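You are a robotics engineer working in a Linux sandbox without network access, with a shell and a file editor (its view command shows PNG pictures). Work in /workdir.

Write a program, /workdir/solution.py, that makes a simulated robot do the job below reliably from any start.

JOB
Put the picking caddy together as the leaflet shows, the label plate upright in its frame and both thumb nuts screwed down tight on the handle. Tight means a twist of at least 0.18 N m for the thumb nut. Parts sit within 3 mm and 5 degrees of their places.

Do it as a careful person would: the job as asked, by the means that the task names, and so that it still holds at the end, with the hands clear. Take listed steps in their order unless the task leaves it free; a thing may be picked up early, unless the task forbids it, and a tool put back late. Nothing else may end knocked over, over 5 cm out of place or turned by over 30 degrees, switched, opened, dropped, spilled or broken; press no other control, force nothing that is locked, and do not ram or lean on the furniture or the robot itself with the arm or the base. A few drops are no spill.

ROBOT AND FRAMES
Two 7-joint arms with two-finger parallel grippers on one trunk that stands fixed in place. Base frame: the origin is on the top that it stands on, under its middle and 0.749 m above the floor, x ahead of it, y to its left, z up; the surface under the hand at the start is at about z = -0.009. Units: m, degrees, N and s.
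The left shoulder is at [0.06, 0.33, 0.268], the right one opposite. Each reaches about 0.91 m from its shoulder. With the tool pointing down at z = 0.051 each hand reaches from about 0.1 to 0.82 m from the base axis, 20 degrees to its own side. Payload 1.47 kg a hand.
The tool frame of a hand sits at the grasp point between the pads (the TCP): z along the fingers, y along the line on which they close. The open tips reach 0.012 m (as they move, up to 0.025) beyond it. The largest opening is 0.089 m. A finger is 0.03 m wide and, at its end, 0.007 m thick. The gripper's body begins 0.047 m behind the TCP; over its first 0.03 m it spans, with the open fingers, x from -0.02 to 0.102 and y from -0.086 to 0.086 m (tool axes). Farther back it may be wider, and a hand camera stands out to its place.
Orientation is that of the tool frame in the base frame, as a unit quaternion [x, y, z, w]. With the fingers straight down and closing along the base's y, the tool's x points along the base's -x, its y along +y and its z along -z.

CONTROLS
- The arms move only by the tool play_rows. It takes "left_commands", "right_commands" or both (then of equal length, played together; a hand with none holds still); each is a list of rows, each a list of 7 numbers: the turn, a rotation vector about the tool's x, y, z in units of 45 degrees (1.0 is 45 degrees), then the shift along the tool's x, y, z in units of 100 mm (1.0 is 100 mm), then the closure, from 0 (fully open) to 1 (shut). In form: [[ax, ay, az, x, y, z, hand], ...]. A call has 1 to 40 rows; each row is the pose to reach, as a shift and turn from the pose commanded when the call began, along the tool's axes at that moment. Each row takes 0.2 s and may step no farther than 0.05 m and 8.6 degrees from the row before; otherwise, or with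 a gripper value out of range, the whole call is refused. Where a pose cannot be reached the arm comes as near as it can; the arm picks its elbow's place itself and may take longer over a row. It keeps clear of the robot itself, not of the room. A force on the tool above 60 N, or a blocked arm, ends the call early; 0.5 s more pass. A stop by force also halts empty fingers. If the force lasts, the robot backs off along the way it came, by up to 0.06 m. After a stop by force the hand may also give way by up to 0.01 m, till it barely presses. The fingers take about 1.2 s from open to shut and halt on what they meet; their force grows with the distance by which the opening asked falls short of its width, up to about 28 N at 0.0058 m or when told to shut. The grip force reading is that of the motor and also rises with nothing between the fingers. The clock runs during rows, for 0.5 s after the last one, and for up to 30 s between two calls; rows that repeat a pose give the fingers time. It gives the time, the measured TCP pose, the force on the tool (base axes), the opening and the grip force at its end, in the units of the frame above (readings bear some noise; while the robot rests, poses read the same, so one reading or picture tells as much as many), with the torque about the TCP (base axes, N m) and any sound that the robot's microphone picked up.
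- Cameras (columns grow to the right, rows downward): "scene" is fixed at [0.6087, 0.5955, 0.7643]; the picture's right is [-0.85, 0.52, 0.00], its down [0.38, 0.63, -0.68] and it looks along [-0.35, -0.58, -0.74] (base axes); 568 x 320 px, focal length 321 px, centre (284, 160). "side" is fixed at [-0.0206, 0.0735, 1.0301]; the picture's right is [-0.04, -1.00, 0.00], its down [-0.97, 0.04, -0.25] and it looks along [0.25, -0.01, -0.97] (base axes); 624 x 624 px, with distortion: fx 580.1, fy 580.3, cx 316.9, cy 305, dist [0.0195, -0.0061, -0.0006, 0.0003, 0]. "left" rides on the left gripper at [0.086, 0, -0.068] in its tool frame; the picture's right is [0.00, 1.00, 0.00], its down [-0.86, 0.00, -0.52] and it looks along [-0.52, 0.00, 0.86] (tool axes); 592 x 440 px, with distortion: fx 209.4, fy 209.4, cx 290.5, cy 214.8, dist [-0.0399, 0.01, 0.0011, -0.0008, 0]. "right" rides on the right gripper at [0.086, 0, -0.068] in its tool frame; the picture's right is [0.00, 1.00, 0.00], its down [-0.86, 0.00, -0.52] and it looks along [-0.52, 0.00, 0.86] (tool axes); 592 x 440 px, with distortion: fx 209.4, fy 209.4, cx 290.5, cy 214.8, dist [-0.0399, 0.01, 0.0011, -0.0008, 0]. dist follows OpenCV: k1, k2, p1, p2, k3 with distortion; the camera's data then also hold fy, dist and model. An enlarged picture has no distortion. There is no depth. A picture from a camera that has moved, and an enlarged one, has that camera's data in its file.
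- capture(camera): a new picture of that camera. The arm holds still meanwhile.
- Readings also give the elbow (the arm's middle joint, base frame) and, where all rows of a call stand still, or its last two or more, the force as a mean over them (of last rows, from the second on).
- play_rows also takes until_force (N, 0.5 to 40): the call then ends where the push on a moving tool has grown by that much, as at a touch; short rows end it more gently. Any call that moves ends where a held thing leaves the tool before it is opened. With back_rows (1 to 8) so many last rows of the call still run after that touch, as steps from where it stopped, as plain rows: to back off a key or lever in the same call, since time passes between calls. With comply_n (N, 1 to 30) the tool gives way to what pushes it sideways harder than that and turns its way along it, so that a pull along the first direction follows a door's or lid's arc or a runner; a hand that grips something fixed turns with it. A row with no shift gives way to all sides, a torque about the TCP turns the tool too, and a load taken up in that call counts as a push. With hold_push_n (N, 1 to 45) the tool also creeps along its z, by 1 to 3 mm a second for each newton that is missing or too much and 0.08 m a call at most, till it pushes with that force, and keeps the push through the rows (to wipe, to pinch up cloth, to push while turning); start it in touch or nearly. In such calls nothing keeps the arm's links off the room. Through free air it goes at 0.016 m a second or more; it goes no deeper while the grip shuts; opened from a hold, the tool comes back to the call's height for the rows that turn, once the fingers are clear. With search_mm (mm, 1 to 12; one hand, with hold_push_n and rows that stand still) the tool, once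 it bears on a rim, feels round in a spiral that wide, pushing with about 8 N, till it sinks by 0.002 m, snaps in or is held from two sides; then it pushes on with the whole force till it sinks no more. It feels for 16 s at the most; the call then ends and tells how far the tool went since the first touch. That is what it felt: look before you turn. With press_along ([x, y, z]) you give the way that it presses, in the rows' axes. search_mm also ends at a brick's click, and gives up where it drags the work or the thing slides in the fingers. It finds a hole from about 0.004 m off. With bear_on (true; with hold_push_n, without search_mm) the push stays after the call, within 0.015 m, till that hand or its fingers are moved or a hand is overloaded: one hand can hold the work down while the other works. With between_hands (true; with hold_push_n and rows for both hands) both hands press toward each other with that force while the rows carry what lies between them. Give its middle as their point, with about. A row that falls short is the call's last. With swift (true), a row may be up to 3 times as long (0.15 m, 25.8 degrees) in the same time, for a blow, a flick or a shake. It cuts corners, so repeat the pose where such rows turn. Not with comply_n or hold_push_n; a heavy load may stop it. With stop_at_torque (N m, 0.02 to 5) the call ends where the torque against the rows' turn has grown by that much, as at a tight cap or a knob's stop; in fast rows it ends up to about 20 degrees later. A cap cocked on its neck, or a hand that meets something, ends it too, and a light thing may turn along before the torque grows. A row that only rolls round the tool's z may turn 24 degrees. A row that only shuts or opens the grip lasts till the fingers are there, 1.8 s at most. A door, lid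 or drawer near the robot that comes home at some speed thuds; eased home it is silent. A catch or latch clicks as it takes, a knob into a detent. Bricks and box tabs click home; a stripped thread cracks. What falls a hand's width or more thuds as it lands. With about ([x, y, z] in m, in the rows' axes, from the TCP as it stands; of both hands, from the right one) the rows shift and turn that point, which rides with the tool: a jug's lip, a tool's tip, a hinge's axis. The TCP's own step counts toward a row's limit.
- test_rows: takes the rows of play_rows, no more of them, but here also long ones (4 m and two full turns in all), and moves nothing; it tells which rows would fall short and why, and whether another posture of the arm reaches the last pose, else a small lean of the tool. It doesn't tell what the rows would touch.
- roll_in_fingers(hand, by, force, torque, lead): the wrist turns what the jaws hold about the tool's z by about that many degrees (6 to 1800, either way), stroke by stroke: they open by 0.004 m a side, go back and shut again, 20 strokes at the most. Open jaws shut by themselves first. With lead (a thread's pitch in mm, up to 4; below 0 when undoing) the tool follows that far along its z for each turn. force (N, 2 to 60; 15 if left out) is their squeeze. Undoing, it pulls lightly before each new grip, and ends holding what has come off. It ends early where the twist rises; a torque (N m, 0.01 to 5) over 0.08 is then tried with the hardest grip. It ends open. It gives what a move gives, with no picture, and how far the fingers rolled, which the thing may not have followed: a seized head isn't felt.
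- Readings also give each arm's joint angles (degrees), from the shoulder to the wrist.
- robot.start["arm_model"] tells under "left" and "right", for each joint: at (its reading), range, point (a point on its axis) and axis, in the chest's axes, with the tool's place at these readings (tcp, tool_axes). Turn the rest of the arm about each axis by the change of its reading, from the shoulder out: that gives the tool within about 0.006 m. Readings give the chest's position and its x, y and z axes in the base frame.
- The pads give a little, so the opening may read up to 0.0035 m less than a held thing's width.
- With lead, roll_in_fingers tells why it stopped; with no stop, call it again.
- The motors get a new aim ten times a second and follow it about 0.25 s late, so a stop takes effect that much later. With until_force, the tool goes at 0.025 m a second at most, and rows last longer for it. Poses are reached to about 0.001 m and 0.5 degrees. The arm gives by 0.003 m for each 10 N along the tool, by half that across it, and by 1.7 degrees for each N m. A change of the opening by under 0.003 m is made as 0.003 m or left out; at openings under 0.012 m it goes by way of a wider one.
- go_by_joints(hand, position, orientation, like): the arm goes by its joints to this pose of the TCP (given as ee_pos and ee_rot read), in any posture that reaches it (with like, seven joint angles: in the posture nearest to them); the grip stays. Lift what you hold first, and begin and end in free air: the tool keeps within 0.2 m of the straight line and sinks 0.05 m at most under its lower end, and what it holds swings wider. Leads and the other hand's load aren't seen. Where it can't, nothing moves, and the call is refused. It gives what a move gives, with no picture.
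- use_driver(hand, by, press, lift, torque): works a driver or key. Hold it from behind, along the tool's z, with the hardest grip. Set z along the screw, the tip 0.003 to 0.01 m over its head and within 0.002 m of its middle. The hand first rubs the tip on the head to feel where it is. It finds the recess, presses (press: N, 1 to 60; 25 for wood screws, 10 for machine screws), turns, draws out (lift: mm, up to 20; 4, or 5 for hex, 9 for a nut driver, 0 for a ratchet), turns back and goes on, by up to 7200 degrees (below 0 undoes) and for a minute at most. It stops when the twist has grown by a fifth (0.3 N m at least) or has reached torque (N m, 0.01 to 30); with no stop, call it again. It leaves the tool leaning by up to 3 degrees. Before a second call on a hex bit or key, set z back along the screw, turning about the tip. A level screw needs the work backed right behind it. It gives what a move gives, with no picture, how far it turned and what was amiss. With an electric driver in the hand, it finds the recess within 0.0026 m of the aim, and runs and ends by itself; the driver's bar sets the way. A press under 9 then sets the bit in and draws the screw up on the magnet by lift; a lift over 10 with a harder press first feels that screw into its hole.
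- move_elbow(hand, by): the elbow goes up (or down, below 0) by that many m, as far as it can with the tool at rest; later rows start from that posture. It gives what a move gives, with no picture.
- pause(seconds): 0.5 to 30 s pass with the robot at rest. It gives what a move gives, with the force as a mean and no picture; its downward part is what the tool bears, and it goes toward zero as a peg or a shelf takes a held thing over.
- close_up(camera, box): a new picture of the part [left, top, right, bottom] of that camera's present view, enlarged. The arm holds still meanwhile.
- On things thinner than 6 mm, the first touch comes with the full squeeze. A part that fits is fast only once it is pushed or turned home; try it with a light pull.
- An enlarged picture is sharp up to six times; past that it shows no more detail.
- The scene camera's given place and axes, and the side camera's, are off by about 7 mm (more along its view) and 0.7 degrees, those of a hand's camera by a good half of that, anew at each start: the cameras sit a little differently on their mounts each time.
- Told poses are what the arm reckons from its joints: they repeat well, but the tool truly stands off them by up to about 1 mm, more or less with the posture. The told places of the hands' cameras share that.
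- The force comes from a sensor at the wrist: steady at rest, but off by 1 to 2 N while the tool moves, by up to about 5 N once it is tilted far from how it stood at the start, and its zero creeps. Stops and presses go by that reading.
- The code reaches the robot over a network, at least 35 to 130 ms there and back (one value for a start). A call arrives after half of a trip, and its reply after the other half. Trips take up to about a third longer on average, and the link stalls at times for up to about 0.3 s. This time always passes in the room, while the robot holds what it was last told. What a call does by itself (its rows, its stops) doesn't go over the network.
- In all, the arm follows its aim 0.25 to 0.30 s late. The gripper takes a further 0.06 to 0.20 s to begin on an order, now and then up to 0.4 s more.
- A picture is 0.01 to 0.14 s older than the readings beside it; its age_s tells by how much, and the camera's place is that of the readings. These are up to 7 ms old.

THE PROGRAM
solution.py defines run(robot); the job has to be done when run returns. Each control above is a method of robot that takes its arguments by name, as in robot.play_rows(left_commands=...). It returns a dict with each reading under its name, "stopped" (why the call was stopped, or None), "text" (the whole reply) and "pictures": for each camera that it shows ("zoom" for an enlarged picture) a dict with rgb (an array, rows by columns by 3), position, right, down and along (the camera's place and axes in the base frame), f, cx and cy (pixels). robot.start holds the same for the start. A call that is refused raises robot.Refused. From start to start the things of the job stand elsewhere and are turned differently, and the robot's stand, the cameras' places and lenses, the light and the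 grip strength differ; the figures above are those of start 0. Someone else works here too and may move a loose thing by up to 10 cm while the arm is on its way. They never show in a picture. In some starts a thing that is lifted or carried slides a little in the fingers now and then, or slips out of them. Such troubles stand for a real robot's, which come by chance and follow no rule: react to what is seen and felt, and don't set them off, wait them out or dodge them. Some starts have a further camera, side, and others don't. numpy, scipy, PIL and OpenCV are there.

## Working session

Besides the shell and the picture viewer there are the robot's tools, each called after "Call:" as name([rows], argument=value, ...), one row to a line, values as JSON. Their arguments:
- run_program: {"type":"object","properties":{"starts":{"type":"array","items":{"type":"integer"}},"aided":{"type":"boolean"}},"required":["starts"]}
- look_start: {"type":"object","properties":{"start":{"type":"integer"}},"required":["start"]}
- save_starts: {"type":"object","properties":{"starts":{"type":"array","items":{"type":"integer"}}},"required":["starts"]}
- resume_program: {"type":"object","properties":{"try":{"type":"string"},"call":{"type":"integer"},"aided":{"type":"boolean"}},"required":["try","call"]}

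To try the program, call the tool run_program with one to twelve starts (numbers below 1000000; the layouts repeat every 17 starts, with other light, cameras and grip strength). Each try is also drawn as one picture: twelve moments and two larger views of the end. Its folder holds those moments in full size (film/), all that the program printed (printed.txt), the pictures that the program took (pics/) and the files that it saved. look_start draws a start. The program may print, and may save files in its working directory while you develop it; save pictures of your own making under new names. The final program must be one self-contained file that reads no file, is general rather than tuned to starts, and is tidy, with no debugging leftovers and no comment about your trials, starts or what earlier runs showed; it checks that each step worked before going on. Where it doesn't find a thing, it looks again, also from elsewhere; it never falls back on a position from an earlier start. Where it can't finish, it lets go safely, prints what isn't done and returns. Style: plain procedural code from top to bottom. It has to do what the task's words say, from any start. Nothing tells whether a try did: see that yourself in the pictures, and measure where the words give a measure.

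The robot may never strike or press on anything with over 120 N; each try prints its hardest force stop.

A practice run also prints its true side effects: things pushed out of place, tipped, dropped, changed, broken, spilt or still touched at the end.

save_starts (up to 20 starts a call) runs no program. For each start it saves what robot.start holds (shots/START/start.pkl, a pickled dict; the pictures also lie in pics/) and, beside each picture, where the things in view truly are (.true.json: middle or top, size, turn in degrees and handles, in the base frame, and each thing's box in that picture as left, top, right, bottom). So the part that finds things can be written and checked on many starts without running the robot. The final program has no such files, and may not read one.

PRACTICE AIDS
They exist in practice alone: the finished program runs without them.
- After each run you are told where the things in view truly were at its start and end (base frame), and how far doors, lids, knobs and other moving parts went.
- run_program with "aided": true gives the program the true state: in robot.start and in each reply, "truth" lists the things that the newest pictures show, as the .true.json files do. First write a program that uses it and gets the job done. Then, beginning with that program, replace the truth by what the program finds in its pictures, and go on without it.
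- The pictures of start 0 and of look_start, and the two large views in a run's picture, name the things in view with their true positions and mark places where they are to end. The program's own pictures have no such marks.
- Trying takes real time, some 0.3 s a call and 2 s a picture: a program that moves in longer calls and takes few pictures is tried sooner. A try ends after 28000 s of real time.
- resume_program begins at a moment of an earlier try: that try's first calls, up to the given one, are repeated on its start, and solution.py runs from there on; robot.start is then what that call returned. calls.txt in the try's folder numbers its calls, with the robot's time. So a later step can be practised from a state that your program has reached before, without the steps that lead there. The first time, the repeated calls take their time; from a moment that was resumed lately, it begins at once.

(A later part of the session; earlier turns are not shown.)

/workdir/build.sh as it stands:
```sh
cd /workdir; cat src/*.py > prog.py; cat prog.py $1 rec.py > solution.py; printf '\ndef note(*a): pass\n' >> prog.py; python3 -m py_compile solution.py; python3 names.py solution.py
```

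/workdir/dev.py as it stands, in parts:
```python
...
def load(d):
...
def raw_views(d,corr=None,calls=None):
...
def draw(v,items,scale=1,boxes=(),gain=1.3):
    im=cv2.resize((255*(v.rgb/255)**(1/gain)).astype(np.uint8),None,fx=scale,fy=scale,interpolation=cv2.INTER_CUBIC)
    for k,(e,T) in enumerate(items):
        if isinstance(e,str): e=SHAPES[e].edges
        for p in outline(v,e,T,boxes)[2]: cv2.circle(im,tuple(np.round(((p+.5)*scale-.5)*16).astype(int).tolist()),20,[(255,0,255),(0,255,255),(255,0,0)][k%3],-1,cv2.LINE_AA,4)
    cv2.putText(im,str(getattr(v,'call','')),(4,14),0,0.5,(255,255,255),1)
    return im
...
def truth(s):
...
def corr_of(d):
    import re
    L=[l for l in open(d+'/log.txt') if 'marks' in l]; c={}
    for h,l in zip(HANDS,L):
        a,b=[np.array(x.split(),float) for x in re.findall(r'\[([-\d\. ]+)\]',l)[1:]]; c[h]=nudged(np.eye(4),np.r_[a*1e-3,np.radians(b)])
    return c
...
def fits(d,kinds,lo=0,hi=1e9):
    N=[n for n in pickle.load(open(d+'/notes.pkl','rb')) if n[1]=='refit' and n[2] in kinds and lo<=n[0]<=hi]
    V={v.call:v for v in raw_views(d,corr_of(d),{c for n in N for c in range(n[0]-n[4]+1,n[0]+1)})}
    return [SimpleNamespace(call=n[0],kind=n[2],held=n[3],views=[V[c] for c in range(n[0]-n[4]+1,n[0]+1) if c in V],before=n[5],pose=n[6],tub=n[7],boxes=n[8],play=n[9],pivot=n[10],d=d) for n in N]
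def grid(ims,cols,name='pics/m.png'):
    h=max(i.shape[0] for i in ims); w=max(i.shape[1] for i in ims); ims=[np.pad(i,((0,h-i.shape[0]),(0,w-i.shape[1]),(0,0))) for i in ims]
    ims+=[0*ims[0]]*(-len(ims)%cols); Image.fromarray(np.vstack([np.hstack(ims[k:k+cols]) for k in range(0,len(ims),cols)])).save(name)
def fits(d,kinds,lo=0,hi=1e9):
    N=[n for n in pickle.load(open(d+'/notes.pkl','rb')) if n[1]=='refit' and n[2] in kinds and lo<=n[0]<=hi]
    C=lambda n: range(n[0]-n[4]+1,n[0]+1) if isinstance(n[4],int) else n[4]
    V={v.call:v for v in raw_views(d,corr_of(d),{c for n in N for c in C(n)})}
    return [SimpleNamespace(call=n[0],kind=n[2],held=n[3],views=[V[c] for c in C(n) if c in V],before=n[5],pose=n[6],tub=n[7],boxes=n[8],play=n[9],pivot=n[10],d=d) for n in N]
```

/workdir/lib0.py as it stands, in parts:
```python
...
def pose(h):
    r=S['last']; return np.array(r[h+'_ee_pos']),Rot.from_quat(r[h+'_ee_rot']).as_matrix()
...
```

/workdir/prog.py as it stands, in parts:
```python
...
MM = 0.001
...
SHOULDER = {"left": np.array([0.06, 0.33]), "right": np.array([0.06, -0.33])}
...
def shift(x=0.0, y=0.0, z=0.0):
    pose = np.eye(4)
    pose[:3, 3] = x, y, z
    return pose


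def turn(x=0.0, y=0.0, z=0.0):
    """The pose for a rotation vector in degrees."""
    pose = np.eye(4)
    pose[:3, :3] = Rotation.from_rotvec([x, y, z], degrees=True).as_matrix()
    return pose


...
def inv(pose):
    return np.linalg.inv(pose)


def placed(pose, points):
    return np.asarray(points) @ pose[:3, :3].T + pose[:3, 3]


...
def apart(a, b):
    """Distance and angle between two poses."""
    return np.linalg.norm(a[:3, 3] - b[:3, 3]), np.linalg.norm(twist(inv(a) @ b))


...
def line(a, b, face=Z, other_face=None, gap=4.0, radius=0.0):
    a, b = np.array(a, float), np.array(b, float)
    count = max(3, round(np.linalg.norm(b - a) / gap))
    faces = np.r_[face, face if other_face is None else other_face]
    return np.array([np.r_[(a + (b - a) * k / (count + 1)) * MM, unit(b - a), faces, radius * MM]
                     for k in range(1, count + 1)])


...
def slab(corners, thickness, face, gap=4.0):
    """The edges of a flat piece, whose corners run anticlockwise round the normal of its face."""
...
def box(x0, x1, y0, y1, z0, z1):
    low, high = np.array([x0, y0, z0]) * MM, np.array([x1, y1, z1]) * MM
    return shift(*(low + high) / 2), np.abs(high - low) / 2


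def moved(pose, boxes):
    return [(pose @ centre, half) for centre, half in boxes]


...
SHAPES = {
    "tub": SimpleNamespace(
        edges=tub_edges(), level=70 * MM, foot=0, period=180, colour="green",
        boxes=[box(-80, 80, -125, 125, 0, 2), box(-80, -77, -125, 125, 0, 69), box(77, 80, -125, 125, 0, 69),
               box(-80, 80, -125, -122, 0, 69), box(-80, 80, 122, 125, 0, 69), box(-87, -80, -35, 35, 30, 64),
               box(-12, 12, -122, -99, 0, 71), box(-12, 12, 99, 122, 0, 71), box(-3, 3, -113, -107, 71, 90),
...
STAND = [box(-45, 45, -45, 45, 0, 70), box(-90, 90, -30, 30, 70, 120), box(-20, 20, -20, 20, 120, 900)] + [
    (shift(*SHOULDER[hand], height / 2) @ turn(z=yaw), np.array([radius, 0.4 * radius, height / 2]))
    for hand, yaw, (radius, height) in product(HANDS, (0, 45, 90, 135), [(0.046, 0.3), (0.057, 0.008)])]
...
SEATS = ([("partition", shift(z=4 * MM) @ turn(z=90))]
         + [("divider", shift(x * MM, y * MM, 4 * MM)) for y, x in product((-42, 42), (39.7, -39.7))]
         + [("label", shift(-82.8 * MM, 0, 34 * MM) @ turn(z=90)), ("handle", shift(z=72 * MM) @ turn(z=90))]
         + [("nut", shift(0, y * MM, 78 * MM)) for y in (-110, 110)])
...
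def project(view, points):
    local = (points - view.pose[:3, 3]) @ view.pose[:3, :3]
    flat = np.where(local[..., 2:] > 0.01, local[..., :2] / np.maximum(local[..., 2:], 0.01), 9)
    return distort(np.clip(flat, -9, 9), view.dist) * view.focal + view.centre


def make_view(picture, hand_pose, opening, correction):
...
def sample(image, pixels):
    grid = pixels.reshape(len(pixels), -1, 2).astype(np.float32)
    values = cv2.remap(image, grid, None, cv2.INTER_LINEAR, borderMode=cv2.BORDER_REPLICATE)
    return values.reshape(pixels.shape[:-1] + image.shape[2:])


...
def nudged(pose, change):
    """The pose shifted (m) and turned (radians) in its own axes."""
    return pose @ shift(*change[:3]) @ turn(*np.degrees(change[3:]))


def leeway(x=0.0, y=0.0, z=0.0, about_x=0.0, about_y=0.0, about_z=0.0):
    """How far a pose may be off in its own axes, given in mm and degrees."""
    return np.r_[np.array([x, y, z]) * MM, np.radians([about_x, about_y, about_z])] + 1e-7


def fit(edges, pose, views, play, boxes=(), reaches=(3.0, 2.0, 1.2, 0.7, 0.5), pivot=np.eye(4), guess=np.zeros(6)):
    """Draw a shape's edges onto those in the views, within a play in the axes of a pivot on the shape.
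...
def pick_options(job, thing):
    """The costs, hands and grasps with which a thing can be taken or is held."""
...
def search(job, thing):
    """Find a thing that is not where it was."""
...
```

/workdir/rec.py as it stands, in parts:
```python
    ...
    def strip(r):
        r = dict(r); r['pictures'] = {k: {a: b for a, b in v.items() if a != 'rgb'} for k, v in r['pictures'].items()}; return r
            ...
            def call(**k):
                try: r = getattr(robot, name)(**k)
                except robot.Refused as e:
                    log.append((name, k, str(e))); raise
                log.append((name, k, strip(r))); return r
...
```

```bash
cd /workdir && cat > tab.py <<'E'
import sys,re,glob
for d in sorted(glob.glob('runs/%s*'%sys.argv[1]),key=lambda d:int(d.split('start')[1])):
    rows=['']
    for l in open(d+'/log.txt'):
        l=re.sub(r' +',' ',l.strip()).replace('[ ','[').replace(' ]',']'); l=re.sub(r'-?0\.(?=[ \]])','0',l); p=l.split(); B=re.findall(r'\[.*?\]',l)
        if len(p)<2 or p[1] in ('found','marks','table','gripped') and 'LOST' not in l: continue
        if p[1]=='plan': rows.append('%s %s %s %s'%(p[0],p[2][:4],p[3][0],p[4]))
        elif p[1]=='spy': rows[-1]+=' %s%s'%(p[2][0],B[1])+(' t'+p[p.index('tilt')+1] if p[p.index('tilt')+1]!='0' else '')
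        elif p[1]=='down': rows[-1]+=' down '+B[1].split()[-1][:-1]
        elif p[1]=='feel': rows[-1]+=' FEEL'+B[1]
        elif p[1]=='refit': rows[-1]+=' %s%s%s'%('T' if p[2]=='tub' else 'H' if 'held' in l else 'R',B[1],p[-2][1:])+('/'+p[-1] if float(p[-1])<.55 else '')
        elif p[1]=='roll': rows[-1]+=' r'+re.search(r'rolled: ([-\d]+)',l).group(1)+('!' if 'stopped' in l else '')
        elif p[1]=='DONE': rows[-1]+=' OK'
        elif 'left the tool' in l: rows[-1]+=' |%s SLIP row %s|'%(p[0],p[p.index('row')+1] if 'row' in p else '?')
        elif 'slipped out' in l: rows[-1]+=' |out|'
        else: rows[-1]+=' |'+l.replace('SETBACK ','')[:100]+'|'
    print('==',d,'done',sum(r.count(' OK') for r in rows),'steps',len(rows)-1)
    for r in rows:
        if r and re.search(sys.argv[2],r.replace('ALL DONE|','')+' ') and not (r.count('|')==2 and 'ALL DONE' in r and sys.argv[2]=='\\|'): print(r[:int(sys.argv[3]) if len(sys.argv)>3 else 420])
E
python3 tab.py 016 '\|'; python3 tab.py 016_start6 .
```

```text
== runs/016_start3 done 9 steps 12
== runs/016_start5 done 0 steps 1
[69] part r seat0.0 R[0.1 -0.2 -2.4].82 |[82] SLIP row 14| |out| |[95] partition it is nowhere to be seen| |[95] FAILED partition|
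== runs/016_start6 done 9 steps 11
[305] nut r seat2.8 R[0 0 -0.7].69 T[1.8 -0.2 0].52 H[0 0.2 0.1].74 h[0 -0.4 -0.4] down 9.3 |[323] play 4.6 0.8 [-10.2, 5.5, 10.6] 0.0265 []| FEEL[0.3 -0.2 4.7] |[325] play 3.2 0.4 [0.0, -0.1, -0.5] 0.0396 []| R[-0.2 0.3 4.3].7 i[0.2 0 -1.1]
== runs/016_start9 done 8 steps 9
[327] nut r seat0.7 R[0 0.1 -0.2].74 r1080 r950 r146! R[-0.3 1.8 0.3].73 i[-0.1 0.1 1.7] OK |[398] nut no hand can take it| |[444] search [1.5 -0.9 -1.1]| |[502] nut no hand can take it| |[548] search [0 0 0]| |[601] nut no hand can take it| |[657] search [-0.1 -0.1 0.2]| |[710] nut no hand can take it| |[756] search [0 0.3 -0.2]| |[809] nut no hand can take it| |[843] play 5.1 0.3 [0.4, 0.3, -0.5] 0.0888 []| |[855] 
== runs/016_start13 done 9 steps 16
[260] hand r seat0.3 R[0 -0.3 1.2].53 T[0 -1.2 0].6 H[0 0 -1.8].51 h[0 -0.2 2.1] down 3. |[283] play 4.0 1.3 [7.6, 6.9, 4.4] 0.0159 []| FEEL[-2.2 1.2 2.6] s[0.8 0 1.2] t1 |[285] play 7.5 1.2 [0.2, 0.0, -0.8] 0.0159 []| |[285] handle it does not go in|
[294] hand r seat1.0 R[1.1 0 1.6].51 T[0 -1.3 0].49 H[0 0 -0.6].54 h[0 0.7 1.4] down 19.6 FEEL[1.2 -0.5 11.8] s[0.7 0.5 1.4] t4 |[319] handle it does not go in|
== runs/016_start14 done 6 steps 10
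[69] part r seat0.1 R[-0.1 0.1 0.3].77 |[82] SLIP row 4| |out| |[95] search [-18. -2.1 -96.4]|
[257] labe l seat3.7 R[-0.2 -0.5 0.1].29 |[264] label it is not where it was| |[278] search [0 1.6 0.8]|
[316] hand r seat0.3 R[0 0.2 0].54 T[-1.1 -0.3 0].59 H[0 0 -2.6].55 h[0.2 0.6 1.6] down 2.6 FEEL[-1.5 -0.8 2.6] s[0.6 0.3 1.6] |[342] handle it does not go in|
[343] hand r table8.7 down 2.3 |[349] handle there is no free way| |[350] handle there is no free way| |[351] handle there is no free way| |[352] handle there is no free way| |[353] handle there is no free way| |[354] handle there is no free way| |[355] handle there is no free way| |[356] handle there is no free way| |[357] handle there is no free way| |[358] handle there is no free way| |[359] handle there is no fre
== runs/016_start18 done 8 steps 10
[108] divi l seat0.3 R[-0.1 1.2 0.3].61 T[0.5 0.1 0].51 H[0 -0.3 0].63 h[-0.3 0.3 1.4] down 63.1 |[127] play 63.0 1.4 [0.2, 12.6, 11.6] 0.0032 []| FEEL[-0.2 0.5 0.1] |[129] play 5.4 0.5 [0.4, 0.1, 0.0] 0.0179 []| R[-1.7 0.6 -0.8].89 i[0.2 0.9 -0.4] OK
[447] nut r seat0.6 R[0.3 0.1 -0.1].77 r1070 r900 r182! R[-1.4 2. -0.4].69 i[-0.3 0.3 1.] OK |[467] nut no hand can take it| |[480] search [0.6 0.6 -0.4]| |[480] nut no hand can take it| |[492] search [0.1 -0.2 -0.5]| |[492] nut no hand can take it| |[504] search [-0.1 0.1 0.2]| |[504] nut no hand can take it| |[516] search [0.1 0 0.1]| |[516] nut no hand can take it| |[528] search [0 0 -0.4]| |[528] nut no hand can 
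== runs/016_start19 done 3 steps 4
[169] divi l seat0.0 R[0.5 0.2 0.5].68 |[180] SLIP row 5| |out| |[193] divider it is nowhere to be seen| |[193] FAILED divider|
== runs/016_start21 done 4 steps 6
[108] divi l seat0.3 R[-0.3 0 -0.5].73 T[0 1. 0].53 H[0 0 0].63 h[1. 0.4 -1.2] down 61.9 |[127] play 62.7 0.6 [2.7, 1.0, 7.5] 0.0029 []| FEEL[0 1.5 -0.8] |[129] play 4.7 0.2 [0.1, 0.2, -0.2] 0.018 []| R[0.8 1.4 -0.6].83 i[0.8 0.3 -1.] OK
[138] divi l seat0.0 R[0.1 -0.1 0.1].66 |[149] SLIP row 4| |out| |[162] search [-14.1 -6.8 -98.4]|
[225] divi l seat0.0 R[-0.1 0.2 0.2].66 |[236] SLIP row 6| |out| |[249] divider it is nowhere to be seen| |[249] FAILED divider|
== runs/016_start24 done 5 steps 6
[167] divi l seat0.0 R[-0.2 -0.6 -0.2].75 T[-0.8 0 0].74 H[0 -0.2 0].56 h[0.5 0.4 8.9] down 72.1 |[186] play 63.0 0.2 [-0.6, -0.6, 7.1] 0.0027 []| FEEL[-1. -0.8 9.1] |[188] play 3.7 0.2 [0.0, 0.2, -0.3] 0.018 []| R[-0.9 -0.5 0.5].9 i[-0.5 -0.4 0] OK
[227] labe l seat3.1 R[0 -0.1 0.3].61 |[238] SLIP row 38| |out| |[264] label it is nowhere to be seen| |[264] FAILED label|
== runs/016_start6 done 9 steps 11
[69] part r seat0.9 R[-0.1 0 -1.1].61 T[0.4 0.1 0].45 H[0 -0.2 0].39 h[-0.7 0 5.] down 4.8 R[-1.5 1.1 -1.1].63 i[-1.9 0.3 0] OK
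[105] divi r seat0.3 R[0 -0.3 -0.9].63 T[1.9 0.7 0].52 H[0 -0.1 0].6 h[-0.1 -0.5 0.1] down 62.6 FEEL[0 0.2 -0.8] R[-0.3 0.4 -1.1].76 i[0.2 0.5 -0.5] OK
[135] divi r seat2.4 R[0 0.2 -1.].71 T[0.1 0 0].54 H[0 -0.1 0].64 h[0.4 0 -0.5] down -1. R[0.8 0.1 -1.].77 i[0.2 0.3 -0.4] OK
[165] divi r seat0.0 R[0.2 0.5 -0.6].59 T[0.3 -1.2 0].5 H[0 -0.1 0].39 h[0.1 0.1 7.2] down 70.5 FEEL[-0.9 0.4 6.7] R[-1. 0.1 -0.9].84 i[0.5 0.2 -0.3] OK
[199] divi l seat0.5 R[0.5 -0.1 -0.8].75 T[-1.4 -0.4 0].81 H[0 0.2 0].55 h[-0.2 -0.7 6.8] t1 down 5.8 R[-0.4 -0.6 -0.5].92 i[0.6 -0.1 0.1] OK
[237] labe r seat4.7 R[0.6 0.7 -0.8].55 T[-1.6 0.6 0].5 H[0 0.1 0].53 h[-0.2 -0.2 -0.6] down -0.9 R[0.9 -0.7 -1.1].7 i[0.5 0.2 -0.6] OK
[267] hand r seat2.0 R[-0.2 0.5 -0.3].52 T[-0.3 -0.2 0].49 H[0 0 -0.9].41 h[-0.4 0 1.8] down 0.1 R[-0.2 0.9 -1.4].45 i[-0.3 0.4 -0.8] OK
[305] nut r seat2.8 R[0 0 -0.7].69 T[1.8 -0.2 0].52 H[0 0.2 0.1].74 h[0 -0.4 -0.4] down 9.3 |[323] play 4.6 0.8 [-10.2, 5.5, 10.6] 0.0265 []| FEEL[0.3 -0.2 4.7] |[325] play 3.2 0.4 [0.0, -0.1, -0.5] 0.0396 []| R[-0.2 0.3 4.3].7 i[0.2 0 -1.1]
[334] nut r seat4.4 R[-0.1 -0.1 0.4].72 r960 r910 r303! R[1.7 1.3 -0.9].69 i[0 -0.7 -0.3] OK
[357] nut r seat0.6 R[0.5 0.9 -0.4].71 T[-1.2 2.1 0].42 H[0 -0.1 0.1].71 h[0.3 0.5 0.2] down 5.6 R[0.1 -0.2 5.9].67 i[-0.6 0.3 0.6]
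[385] nut r seat0.6 R[-0.1 -0.2 -0.6].63 r1080 r940 r144! R[-1.9 -1.5 -1.2].66 i[-0.1 0.3 -0.5] OK |[408] ALL DONE|
```

```bash
cd /workdir && cat > t13.py <<'E'
from dev import *
ims=[]
for s in (5,19,21,24):
    d='runs/016_start%d'%s; N=pickle.load(open(d+'/notes.pkl','rb')); C=[n[0] for n in N if n[1]=='view'][-4:]
    V=raw_views(d,corr_of(d),C); ims+=[draw(v,[],0.8) for v in V[:3]]
    print(s,[(t['name'],t['centre'],t['tilt'],t['foot_top_z']) for t in V[0].truth if t['tilt']>2])
grid(ims,3)
E
python3 t13.py
```

```text
5 [('long partition', [0.322, 0.053, 0.066], 22, [-0.001, 0.134])]
19 [('short divider', [0.474, 0.521, 0.005], 96, [-0.009, 0.02])]
21 [('short divider', [0.444, 0.416, -0.004], 90, [-0.006, -0.003])]
24 [('label plate', [0.192, 0.177, 0.068], 45, [0.03, 0.106])]
```

View /workdir/pics/m.png

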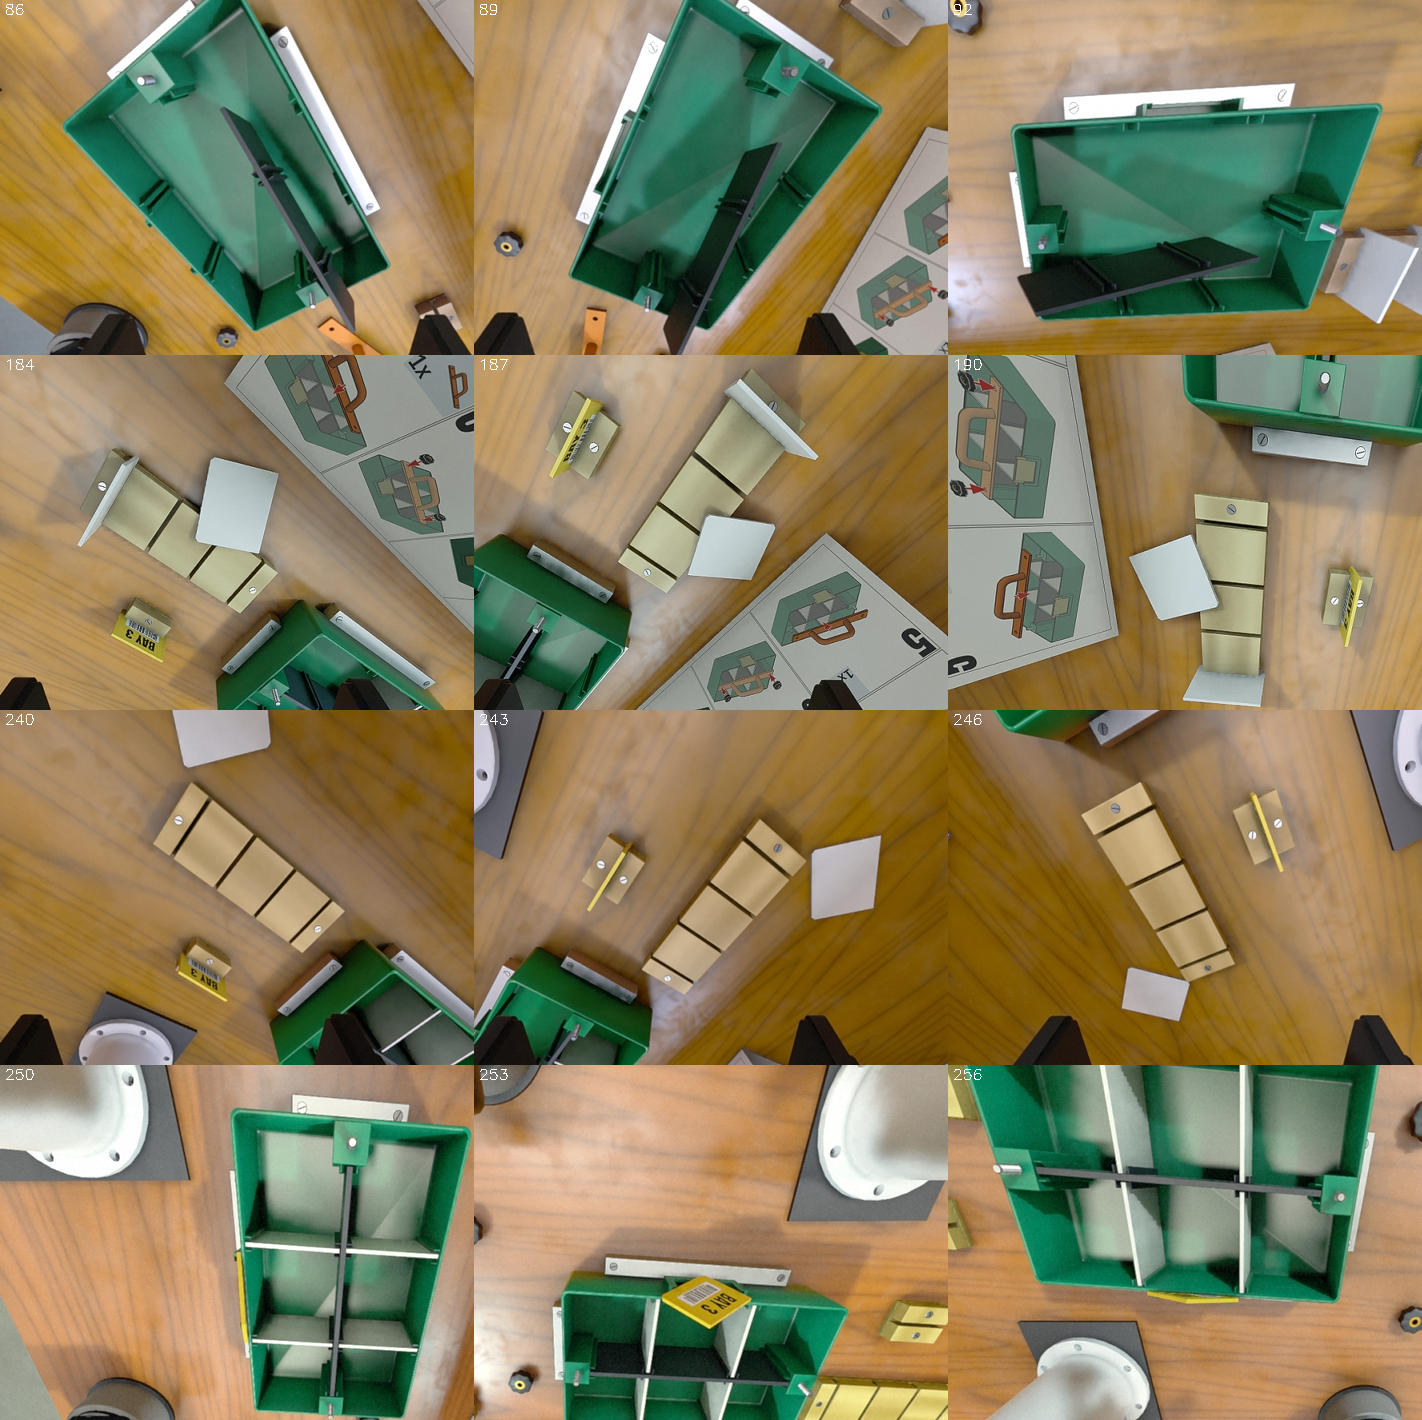

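```bash
cd /workdir && cat > t15.py <<'E'
from dev import *
import collections,re
for d in sorted(glob.glob('runs/016_*')):
    start,log=pickle.load(open(d+'/rec.pkl','rb'))
    tr=[t for n,a,r in log[:60] if isinstance(r,dict) for t in r.get('truth') or []]
    off={'short divider':.037,'long partition':.0385,'label plate':.030,'carry handle':.032,'thumb nut':.008,'caddy tub':.045}
    z=np.mean([np.mean([t['centre'][2]-o for t in tr if t['name']==k]) for k,o in off.items()])
    N=[n for n in pickle.load(open(d+'/notes.pkl','rb')) if n[1]=='refit']
    print(d[9:],'survey %.1f'%((N[0][7][2,3]-z)*1e3),' '.join('%s%.1f'%(n[2][0],(n[6][2,3]-SHAPES[n[2]].foot-z)*1e3) for n in N if not n[3] and n[2]!='tub' and apart(n[6],n[7])[0]>.145))
for n in [n for n in pickle.load(open('runs/016_start9/notes.pkl','rb')) if n[1]=='reach' and 345<n[0]<400][:14]: print(n[0],n[2],n[3],n[4][22:230])
E
python3 t15.py
```

```text
start13 survey -1.3 p0.3 d-2.6 d-2.3 d-1.3 d-1.3 l-1.7 h-0.1 h0.3 h-0.2 n0.6 n0.4 n-1.7
start14 survey -1.0 p-0.8 p-0.9 d-0.7 d-0.5 d-0.7 d-0.6 l-0.9 l-1.0 h-1.1
start18 survey 0.5 p-0.3 d0.8 d-0.1 d0.7 d0.2 l1.0 h0.6 n-0.2 n-0.1
start19 survey 0.8 p0.3 d0.8 d1.0 d1.3
start21 survey -0.4 p-1.1 d-1.0 d-0.4 d-0.3 d-0.4 d-0.2
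start24 survey -0.4 p-0.8 d-0.6 d-0.4 d-0.6 d-0.5 l-0.1
start3 survey -0.5 p0.2 d-0.7 d-0.2 d-0.7 d-0.9 l-0.6 h-0.9 n0.6 n0.9
start5 survey 1.1 p-1.4
start6 survey 0.7 p-0.4 d-0.2 d-0.3 d0.1 d-0.1 l-0.1 h0.4 n-0.0
start9 survey 1.3 p1.0 d1.0 d0.9 d1.0 d0.2 l-0.2 h0.9 n2.1
348 right 5 short: row 4, 5 (row 4: the arm would meet the robot's body; short by 0.006 m and 0.0 degrees; no clear posture reaches the last pose from here)
349 right 6 short: row 5, 6 (row 5: the arm would meet the robot's body; short by 0.014 m and 0.0 degrees; no clear posture reaches the last pose from here)
350 right 6 short: row 5, 6 (row 5: the arm would meet the robot's body; short by 0.018 m and 0.0 degrees; no clear posture reaches the last pose from here)
351 right 6 short: row 5, 6 (row 5: the arm would meet the robot's body; short by 0.018 m and 0.0 degrees; no clear posture reaches the last pose from here)
352 right 6 short: row 5, 6 (row 5: the arm would meet the robot's body; short by 0.033 m and 0.0 degrees; no clear posture reaches the last pose from here)
353 right 6 short: row 5, 6 (row 5: joint 4 at its end (1 is at the shoulder); short by 0.023 m and 0.0 degrees; no clear posture reaches the last pose from here; it does with the tool turned by [7.0, 13.0, -4.0] degrees
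354 right 7 short: row 7 (row 7: the arm would meet the robot's body; short by 0.012 m and 0.0 degrees; no clear posture reaches the last pose from here; it does with the tool turned by [7.0, 13.0, -4.0] degrees about th
355 right 7 short: row 7 (row 7: the arm would meet the robot's body; short by 0.012 m and 0.0 degrees; no clear posture reaches the last pose from here; it does with the tool turned by [7.0, 13.0, -4.0] degrees about th
356 right 7 short: row 6, 7 (row 6: the arm would meet the robot's body; short by 0.006 m and 0.0 degrees; no clear posture reaches the last pose from here; it does with the tool turned by [7.0, 13.0, -4.0] degrees about
357 right 7 short: row 7 (row 7: the arm would meet the robot's body; short by 0.012 m and 0.0 degrees; no clear posture reaches the last pose from here; it does with the tool turned by [7.0, 13.0, -4.0] degrees about th
358 right 6 short: row 6 (row 6: the arm would meet the robot's body; short by 0.015 m and 0.0 degrees; no clear posture reaches the last pose from here; it does with the tool turned by [1.0, 13.0, -8.0] degrees about th
359 right 7 short: row 6, 7 (row 6: the arm would meet the robot's body; short by 0.004 m and 0.0 degrees; no clear posture reaches the last pose from here; it does with the tool turned by [1.0, 13.0, -8.0] degrees about
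360 right 7 short: row 6, 7 (row 6: the arm would meet the robot's body; short by 0.005 m and 0.0 degrees; no clear posture reaches the last pose from here; it does with the tool turned by [1.0, 13.0, -8.0] degrees about
361 right 7 short: row 6, 7 (row 6: the arm would meet the robot's body; short by 0.007 m and 0.0 degrees; no clear posture reaches the last pose from here; it does with the tool turned by [1.0, 13.0, -8.0] degrees about
```

```bash
cd /workdir && cat > t13.py <<'E'
from dev import *
ims=[]
for s in (9,18):
    d='runs/016_start%d'%s; N=pickle.load(open(d+'/notes.pkl','rb')); C=[n[0] for n in N if n[1]=='view'][-4:]
    def eb(b):
        c,h=b; x,y,z=h/MM; e=slab([(-x,-y,0),(x,-y,0),(x,y,0),(-x,y,0)],2*z,Z,6); e[:,:3]=placed(c,e[:,:3]); return e
    V=raw_views(d,corr_of(d),C); ims+=[draw(v,[(np.vstack([eb(b) for b in STAND[:3]]),np.eye(4))],0.8) for v in V[:3]]
V=raw_views(d,corr_of(d),range(66))
ims+=[draw(v,[(np.vstack([eb(b) for b in STAND[:3]]),np.eye(4))],0.8) for v in (V[6],V[15],V[7])]
grid(ims,3)
E
python3 t13.py
```

```text
(no output)
```

View /workdir/pics/m.png

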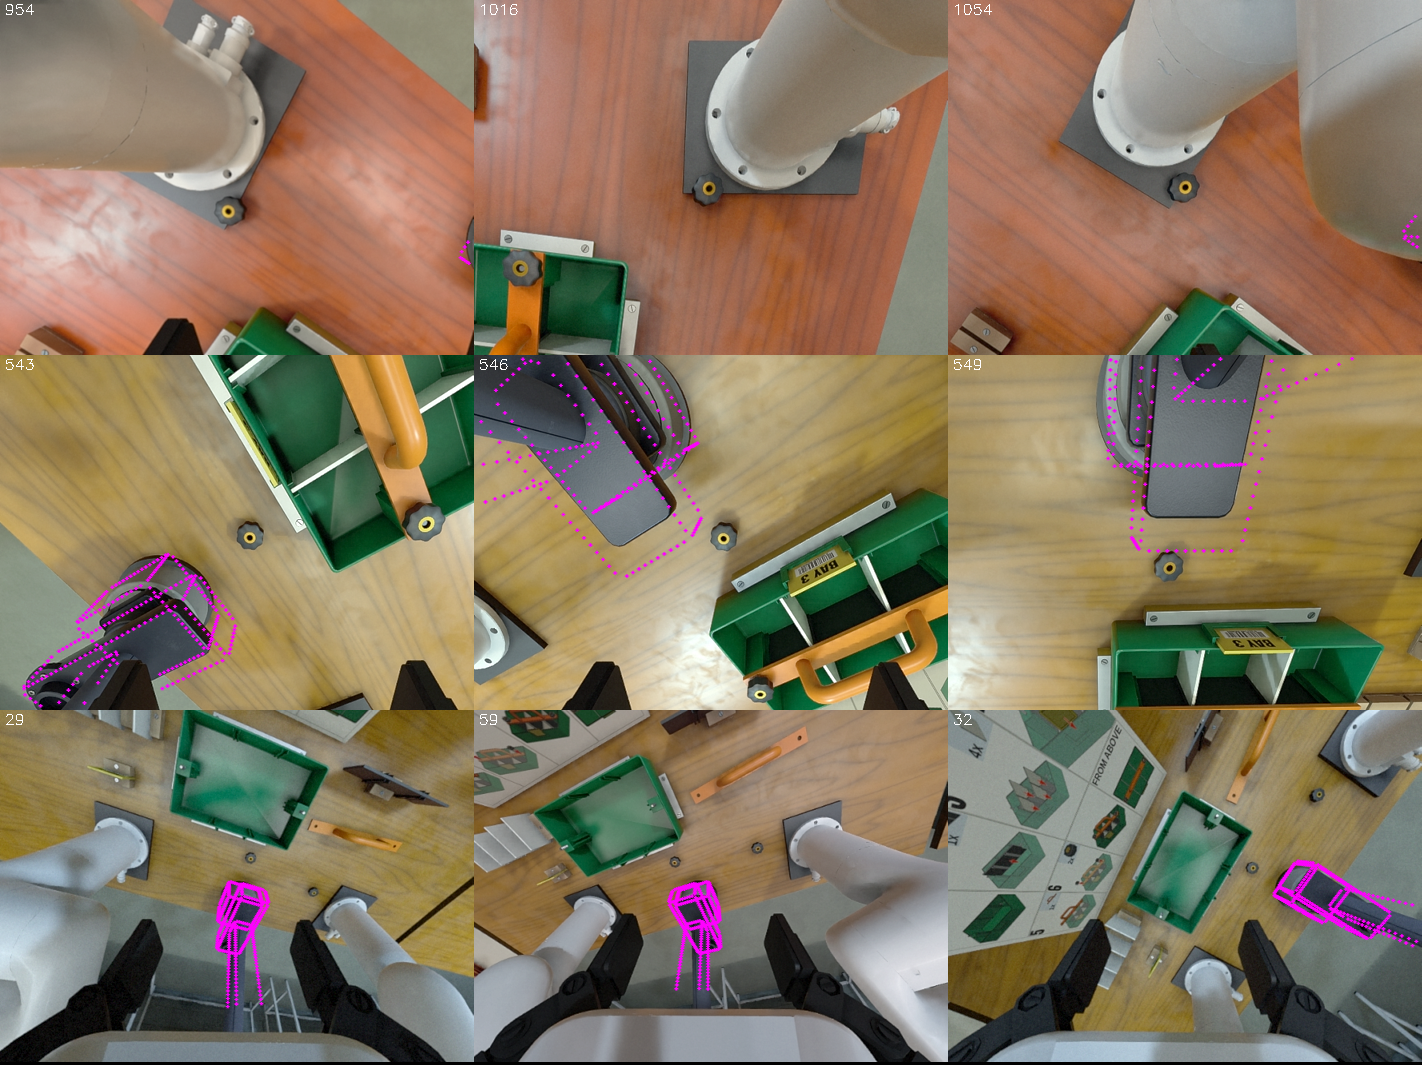

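```bash
cd /workdir && cat x1.py; cat >> dev.py <<'E'
def job_from_truth(s,seated=('partition','divider','label','handle')):
    T=truth(s); start=pickle.load(open('/workdir/shots/%d/start.pkl'%(s%17),'rb'))
    if T['tub'][0][0,0]<0: T['tub'][0]=T['tub'][0]@turn(z=180)
    job=SimpleNamespace(reading=start,parked=set(),fixtures=list(STAND),table=T['handle'][0][2,3],held=None,things=[SimpleNamespace(kind=k,shape=SHAPES[k],pose=p,lost=False,hand=None,seated=False,measured=True,tried=[]) for k in T for p in T[k]])
    job.tub=[t for t in job.things if t.kind=='tub'][0]; job.fixtures+=moved(shift(z=job.table),[box(-999,999,-999,999,-99,-2)])
    for t in job.things:
        if t.shape.foot:
            length, width = (30, 25) if t.kind == "divider" else (25, 19)
            job.fixtures += moved(t.pose, [box(-length, length, s * 3, s * width, -5, 15) for s in (-1, 1)])
    for k,seat in SEATS:
        if k in seated:
            t=[t for t in job.things if t.kind==k and not t.seated]
            if t: t[0].pose=job.tub.pose@seat; t[0].seated=True
    return job
E
cat > t16.py <<'E'
from dev import *
for s,p in ((9,(.118,-.266)),(1,(.13,.018))):
    job=job_from_truth(s); nut=[t for t in job.things if t.kind=='nut'][0]; nut.pose=shift(*p,job.table)@turn(z=-7)
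    job.things=[t for t in job.things if t.kind!='nut' or t is nut]
    print(s)
    for c,h,g in pick_options(job,nut):
        q=nut.pose@g.pose; z=-q[:3,2]
        if h=='right': print('  %.1f'%c,h,'lean %.0f toward %.0f'%(np.degrees(np.arccos(z[2])),np.degrees(np.arctan2(z[1],z[0]))),'cam up %.2f'%q[2,0],'r117 %.0f'%(1e3*np.hypot(*placed(q,[0,0,-.117])[:2]-SHOULDER['right'])))
E
python3 t16.py; grep -v "^\[.*play" runs/015_start9/log.txt | cut -c1-200 | head -40
```

```text
def run(robot):
    import re
    job = SimpleNamespace(robot=robot, reading=robot.start, opening=dict.fromkeys(HANDS, WIDEST), parked=set(), things=[], fixtures=list(STAND), table=-5 * MM, held=None)
    job.aim = {hand: tool(job, hand) for hand in HANDS}
    for hand in HANDS:
        up = raised(job.aim[hand], max(0.32 - job.aim[hand][2, 3], 0))
        follow(job, hand, [up, up @ turn(z=job.reading[hand + "_joint angles"][6] * SIDE[hand] / 3)])
        park(job, hand)
    for hand, opening in (("right", 0.04), ("right", 0.033), ("right", 0.0), ("left", 0.033), ("left", 0.0)):
        grip(job, hand, opening)
        for bearing in (48, 80):
          for yaw in (0, 45, -45, 90, -90, 180):
            out = []
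            for pitch, roll in ((0, 0), (15, 0), (30, 0), (42, 0), (55, 0), (-15, 0), (-30, 0), (-42, 0), (-55, 0)):
                def P(r, z=0.0): return shift(0.06, -0.33) @ turn(z=bearing) @ shift(r, 0, 0.002 + z + 0.012 * abs(np.sin(np.radians(pitch)))) @ turn(z=180 + yaw) @ DOWN @ turn(y=pitch) @ shift(z=-0.025)
                path = arc(hand, job.aim[hand], P(0.25, 0.2)); n = len(path)
                rs = np.arange(0.16, 0.05, -0.005)
                try: text = robot.test_rows(**as_rows(job, hand, path + [P(r) for r in rs]))["text"]
                except robot.Refused: out.append('R'); continue
                m = re.search(r"row (\d+): (.*?);", text)
                out.append('all' if not m else '  x ' if int(m.group(1)) <= n + 1 else '%3d%s' % (round(rs[int(m.group(1)) - n - 2] * 1e3), m.group(2)[-4]))
            if any('x' not in o for o in out): print(hand, opening, bearing, '%4d' % yaw, *out)
9
  5.3 right lean 30 toward 16 cam up -0.50 r117 144
  7.8 right lean 15 toward 60 cam up -0.26 r117 118
  8.6 right lean 42 toward 83 cam up -0.67 r117 163
  8.9 right lean 30 toward 83 cam up -0.50 r117 143
  9.4 right lean 42 toward 106 cam up -0.67 r117 150
  9.9 right lean 42 toward -7 cam up -0.67 r117 152
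  11.4 right lean 30 toward 106 cam up 0.50 r117 131
  12.4 right lean 42 toward 106 cam up 0.67 r117 150
  12.6 right lean 42 toward 83 cam up 0.67 r117 163
  12.9 right lean 42 toward -7 cam up 0.67 r117 152
  12.9 right lean 30 toward -7 cam up 0.50 r117 133
1
[18] right 0.04 48    0   x    x    x    x    x  105b  80b  75b  75b
[27] right 0.04 48   45   x    x    x    x    x  120b 100b  90b  85b
[36] right 0.04 48  -45   x    x    x    x    x  120b 100b  95b  95b
[45] right 0.04 48   90   x    x  150b 140b 135b 160d 135b 120b 110b
[54] right 0.04 48  -90   x    x  135b 125b 110b   x  150b 140b 135b
[63] right 0.04 48  180   x  145b 105b  80b  75b   x    x    x    x 
[72] right 0.04 80    0   x    x    x    x    x  105b  75b  70b  65b
[81] right 0.04 80   45   x    x    x    x    x  125b   x    x    x 
[90] right 0.04 80  -45   x    x    x    x    x  120b  95b  90b  85b
[99] right 0.04 80   90   x    x  140b 135b 130b   x  135b   x    x 
[108] right 0.04 80  -90   x    x  135b   x    x    x  140b 135b 130b
[117] right 0.04 80  180   x  140b 105b  75b  65b   x    x    x    x 
[127] right 0.033 48    0   x    x    x    x    x  105b  80b  80b  75b
[136] right 0.033 48   45   x    x    x    x    x  120b 100b  85b  85b
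[145] right 0.033 48  -45   x    x    x    x    x  120b  95b  95b  90b
[154] right 0.033 48   90   x    x  150b 140b 130b 160d 130b 120b 110b
[163] right 0.033 48  -90   x    x  130b 120b 110b   x  145b 140b 130b
[172] right 0.033 48  180   x  145b 105b  80b  75b   x    x    x    x 
[181] right 0.033 80    0   x    x    x    x    x  105b  75b  70b  65b
[190] right 0.033 80   45   x    x    x    x    x  125b   x    x    x 
[199] right 0.033 80  -45   x    x    x    x    x  120b  90b  85b  85b
[208] right 0.033 80   90   x    x  135b 135b 125b 160d 135b   x    x 
[217] right 0.033 80  -90   x    x  130b   x    x    x  135b 135b 125b
[226] right 0.033 80  180   x  140b 105b  75b  65b   x    x    x    x 
[236] right 0.0 48    0   x    x    x    x    x  105b  80b  75b  75b
[245] right 0.0 48   45   x    x    x    x    x  120b  85b  80b  75b
[254] right 0.0 48  -45   x    x    x    x    x  120b  85b  80b  80b
[263] right 0.0 48   90   x    x  130b 125b 120b 160d 120b 110b 100b
[272] right 0.0 48  -90   x    x  120b 110b 105b   x  130b 125b 120b
[281] right 0.0 48  180   x  145b 105b  80b  75b   x    x    x    x 
[290] right 0.0 80    0   x    x    x    x    x  105b  70b  70b  65b
[299] right 0.0 80   45   x    x    x    x    x  125b   x    x    x 
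[308] right 0.0 80  -45   x    x    x    x    x  120b  80b  75b  70b
[317] right 0.0 80   90   x    x  120b 120b 115b 160d 115b   x    x 
[326] right 0.0 80  -90   x    x  115d   x    x    x  120b 120b 115b
[335] right 0.0 80  180   x  140b 105b  75b  65b   x    x    x    x 
[345] left 0.033 48    0   x    x    x    x    x  105   80b  75b  70b
[354] left 0.033 48   45   x    x    x    x    x  120   90b  85b  80b
[363] left 0.033 48  -45   x    x    x    x    x  105   95b  90b  90b
[372] left 0.033 48   90   x  145b 140b 145c   x  155  130b 120b 110b
```

```bash
cd /workdir && cat > t16.py <<'E'
from dev import *
for n in [n for n in pickle.load(open('runs/016_start14/notes.pkl','rb')) if n[1]=='reach' and 345<n[0]<351][:14]: print(n[0],n[2],n[3],n[4][22:230])
start,log=load('runs/016_start14'); print({k:v for k,v in log[347][2].items() if 'ee_pos' in k or 'joint' in k})
d='runs/016_start18'; N=pickle.load(open(d+'/notes.pkl','rb')); C=[n[0] for n in N if n[1]=='view'][-4:]; V=raw_views(d,corr_of(d),C)
for nm,a,b in (('front',(77,-15,108),(77,15,108)),('left',(30,24,108),(68,24,108)),('right',(30,-24,108),(68,-24,108))):
    for dz in (-12,-6,0,6):
        p,s=fit(line(a,b,gap=2),shift(z=dz*MM),V,leeway(8*(nm=='front'),8*(nm!='front'),10),[],(6,4,2,1,.7)); print(nm,(placed(p,np.array(a)*MM)*1e3).round(1),round(s,2),end='; ')
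    print()
E
python3 t16.py
```

```text
349 right 9 short: row 1, 2, 3 (row 1: the arm is stretched; short by 0.181 m and 0.0 degrees; another posture of the arm reaches the last pose)
350 right 9 short: row 1, 2, 3 (row 1: the arm is stretched; short by 0.181 m and 0.0 degrees; another posture of the arm reaches the last pose)
{'left_ee_pos': [0.1903, 0.6869, 0.3198], 'left_joint angles': [-32.5, -23.1, -30.8, 120.9, -11.7, 79.3, 11.0], 'right_ee_pos': [0.4196, 0.2794, 0.1046], 'right_joint angles': [54.3, 59.5, 11.4, 47.5, -9.9, 73.0, -27.0], "right joints allow a turn about the tool's z of": [210.0, -160.0]}
front [ 75.4 -15.   92.2] 0.89; front [ 75.4 -15.   92.2] 0.89; front [ 73.8 -15.  106.6] 0.88; front [ 73.8 -15.  106.6] 0.88; 
left [ 30.   25.7 106.8] 0.89; left [ 30.   25.7 106.8] 0.89; left [ 30.   25.7 106.8] 0.89; left [ 30.   25.7 106.8] 0.89; 
right [ 30.  -24.6  98.3] 0.39; right [ 30.  -26.1 107. ] 0.83; right [ 30.  -26.1 107. ] 0.83; right [ 30.  -26.1 107. ] 0.83; 
```

```bash
cd /workdir && cat > t13.py <<'E'
from dev import *
ims=[]
def rect(v,pose,L,H,yoff,s=6):
    xs=np.arange(-L/2-5,L/2+5,1/s); zs=np.arange(H+5,-5,-1/s)
    side=np.sign(placed(inv(pose),v.pose[:3,3])[1])
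    g=np.stack(np.meshgrid(xs,[side*yoff],zs,indexing='ij'),-1)[:,0].transpose(1,0,2)*MM
    im=sample(v.rgb,project(v,placed(pose,g))).copy()
    for x in range(-30,31,10): im[:6,int((x-xs[0])*s)]=(255,0,0)
    for z in range(0,H,10): im[int((zs[0]-z)*s),:8]=(255,0,0)
    return im
for s in (3,6,13):
    F=fits('runs/016_start%d'%s,('label',)); ims.append(rect(F[0].views[-1],F[0].pose,61,50,1.5))
P=pickle.load(open('runs/006_start11/pics.pkl','rb')); Fx=pickle.load(open('fix11.pkl','rb'))
def mv(p):
    T=np.eye(4); T[:3,3],T[:3,:3]=p['pose']; v=make_view(p,T,p['width'],nudged(np.eye(4),Fx[p['hand']][:6])); v.call=p['tag']; return v
V=[mv(p) for p in P if p['tag'].startswith('lab')]; print([v.call for v in V]); p,s=fit(SHAPES['label'].edges,truth(11)['label'][0],V,leeway(3,3,2,0,0,3))
ims+=[rect(v,p,61,50,1.5) for v in V if v.call.endswith('z')][:2]
d='runs/016_start19'; V=raw_views(d,corr_of(d),[184]); ims.append(cv2.resize(V[0].rgb[115:260,230:365],None,fx=3,fy=3,interpolation=cv2.INTER_CUBIC))
grid(ims,3)
E
python3 t13.py
```

```text
['lab1', 'lab1z', 'lab1z', 'lab2', 'lab2z', 'lab2z']
```

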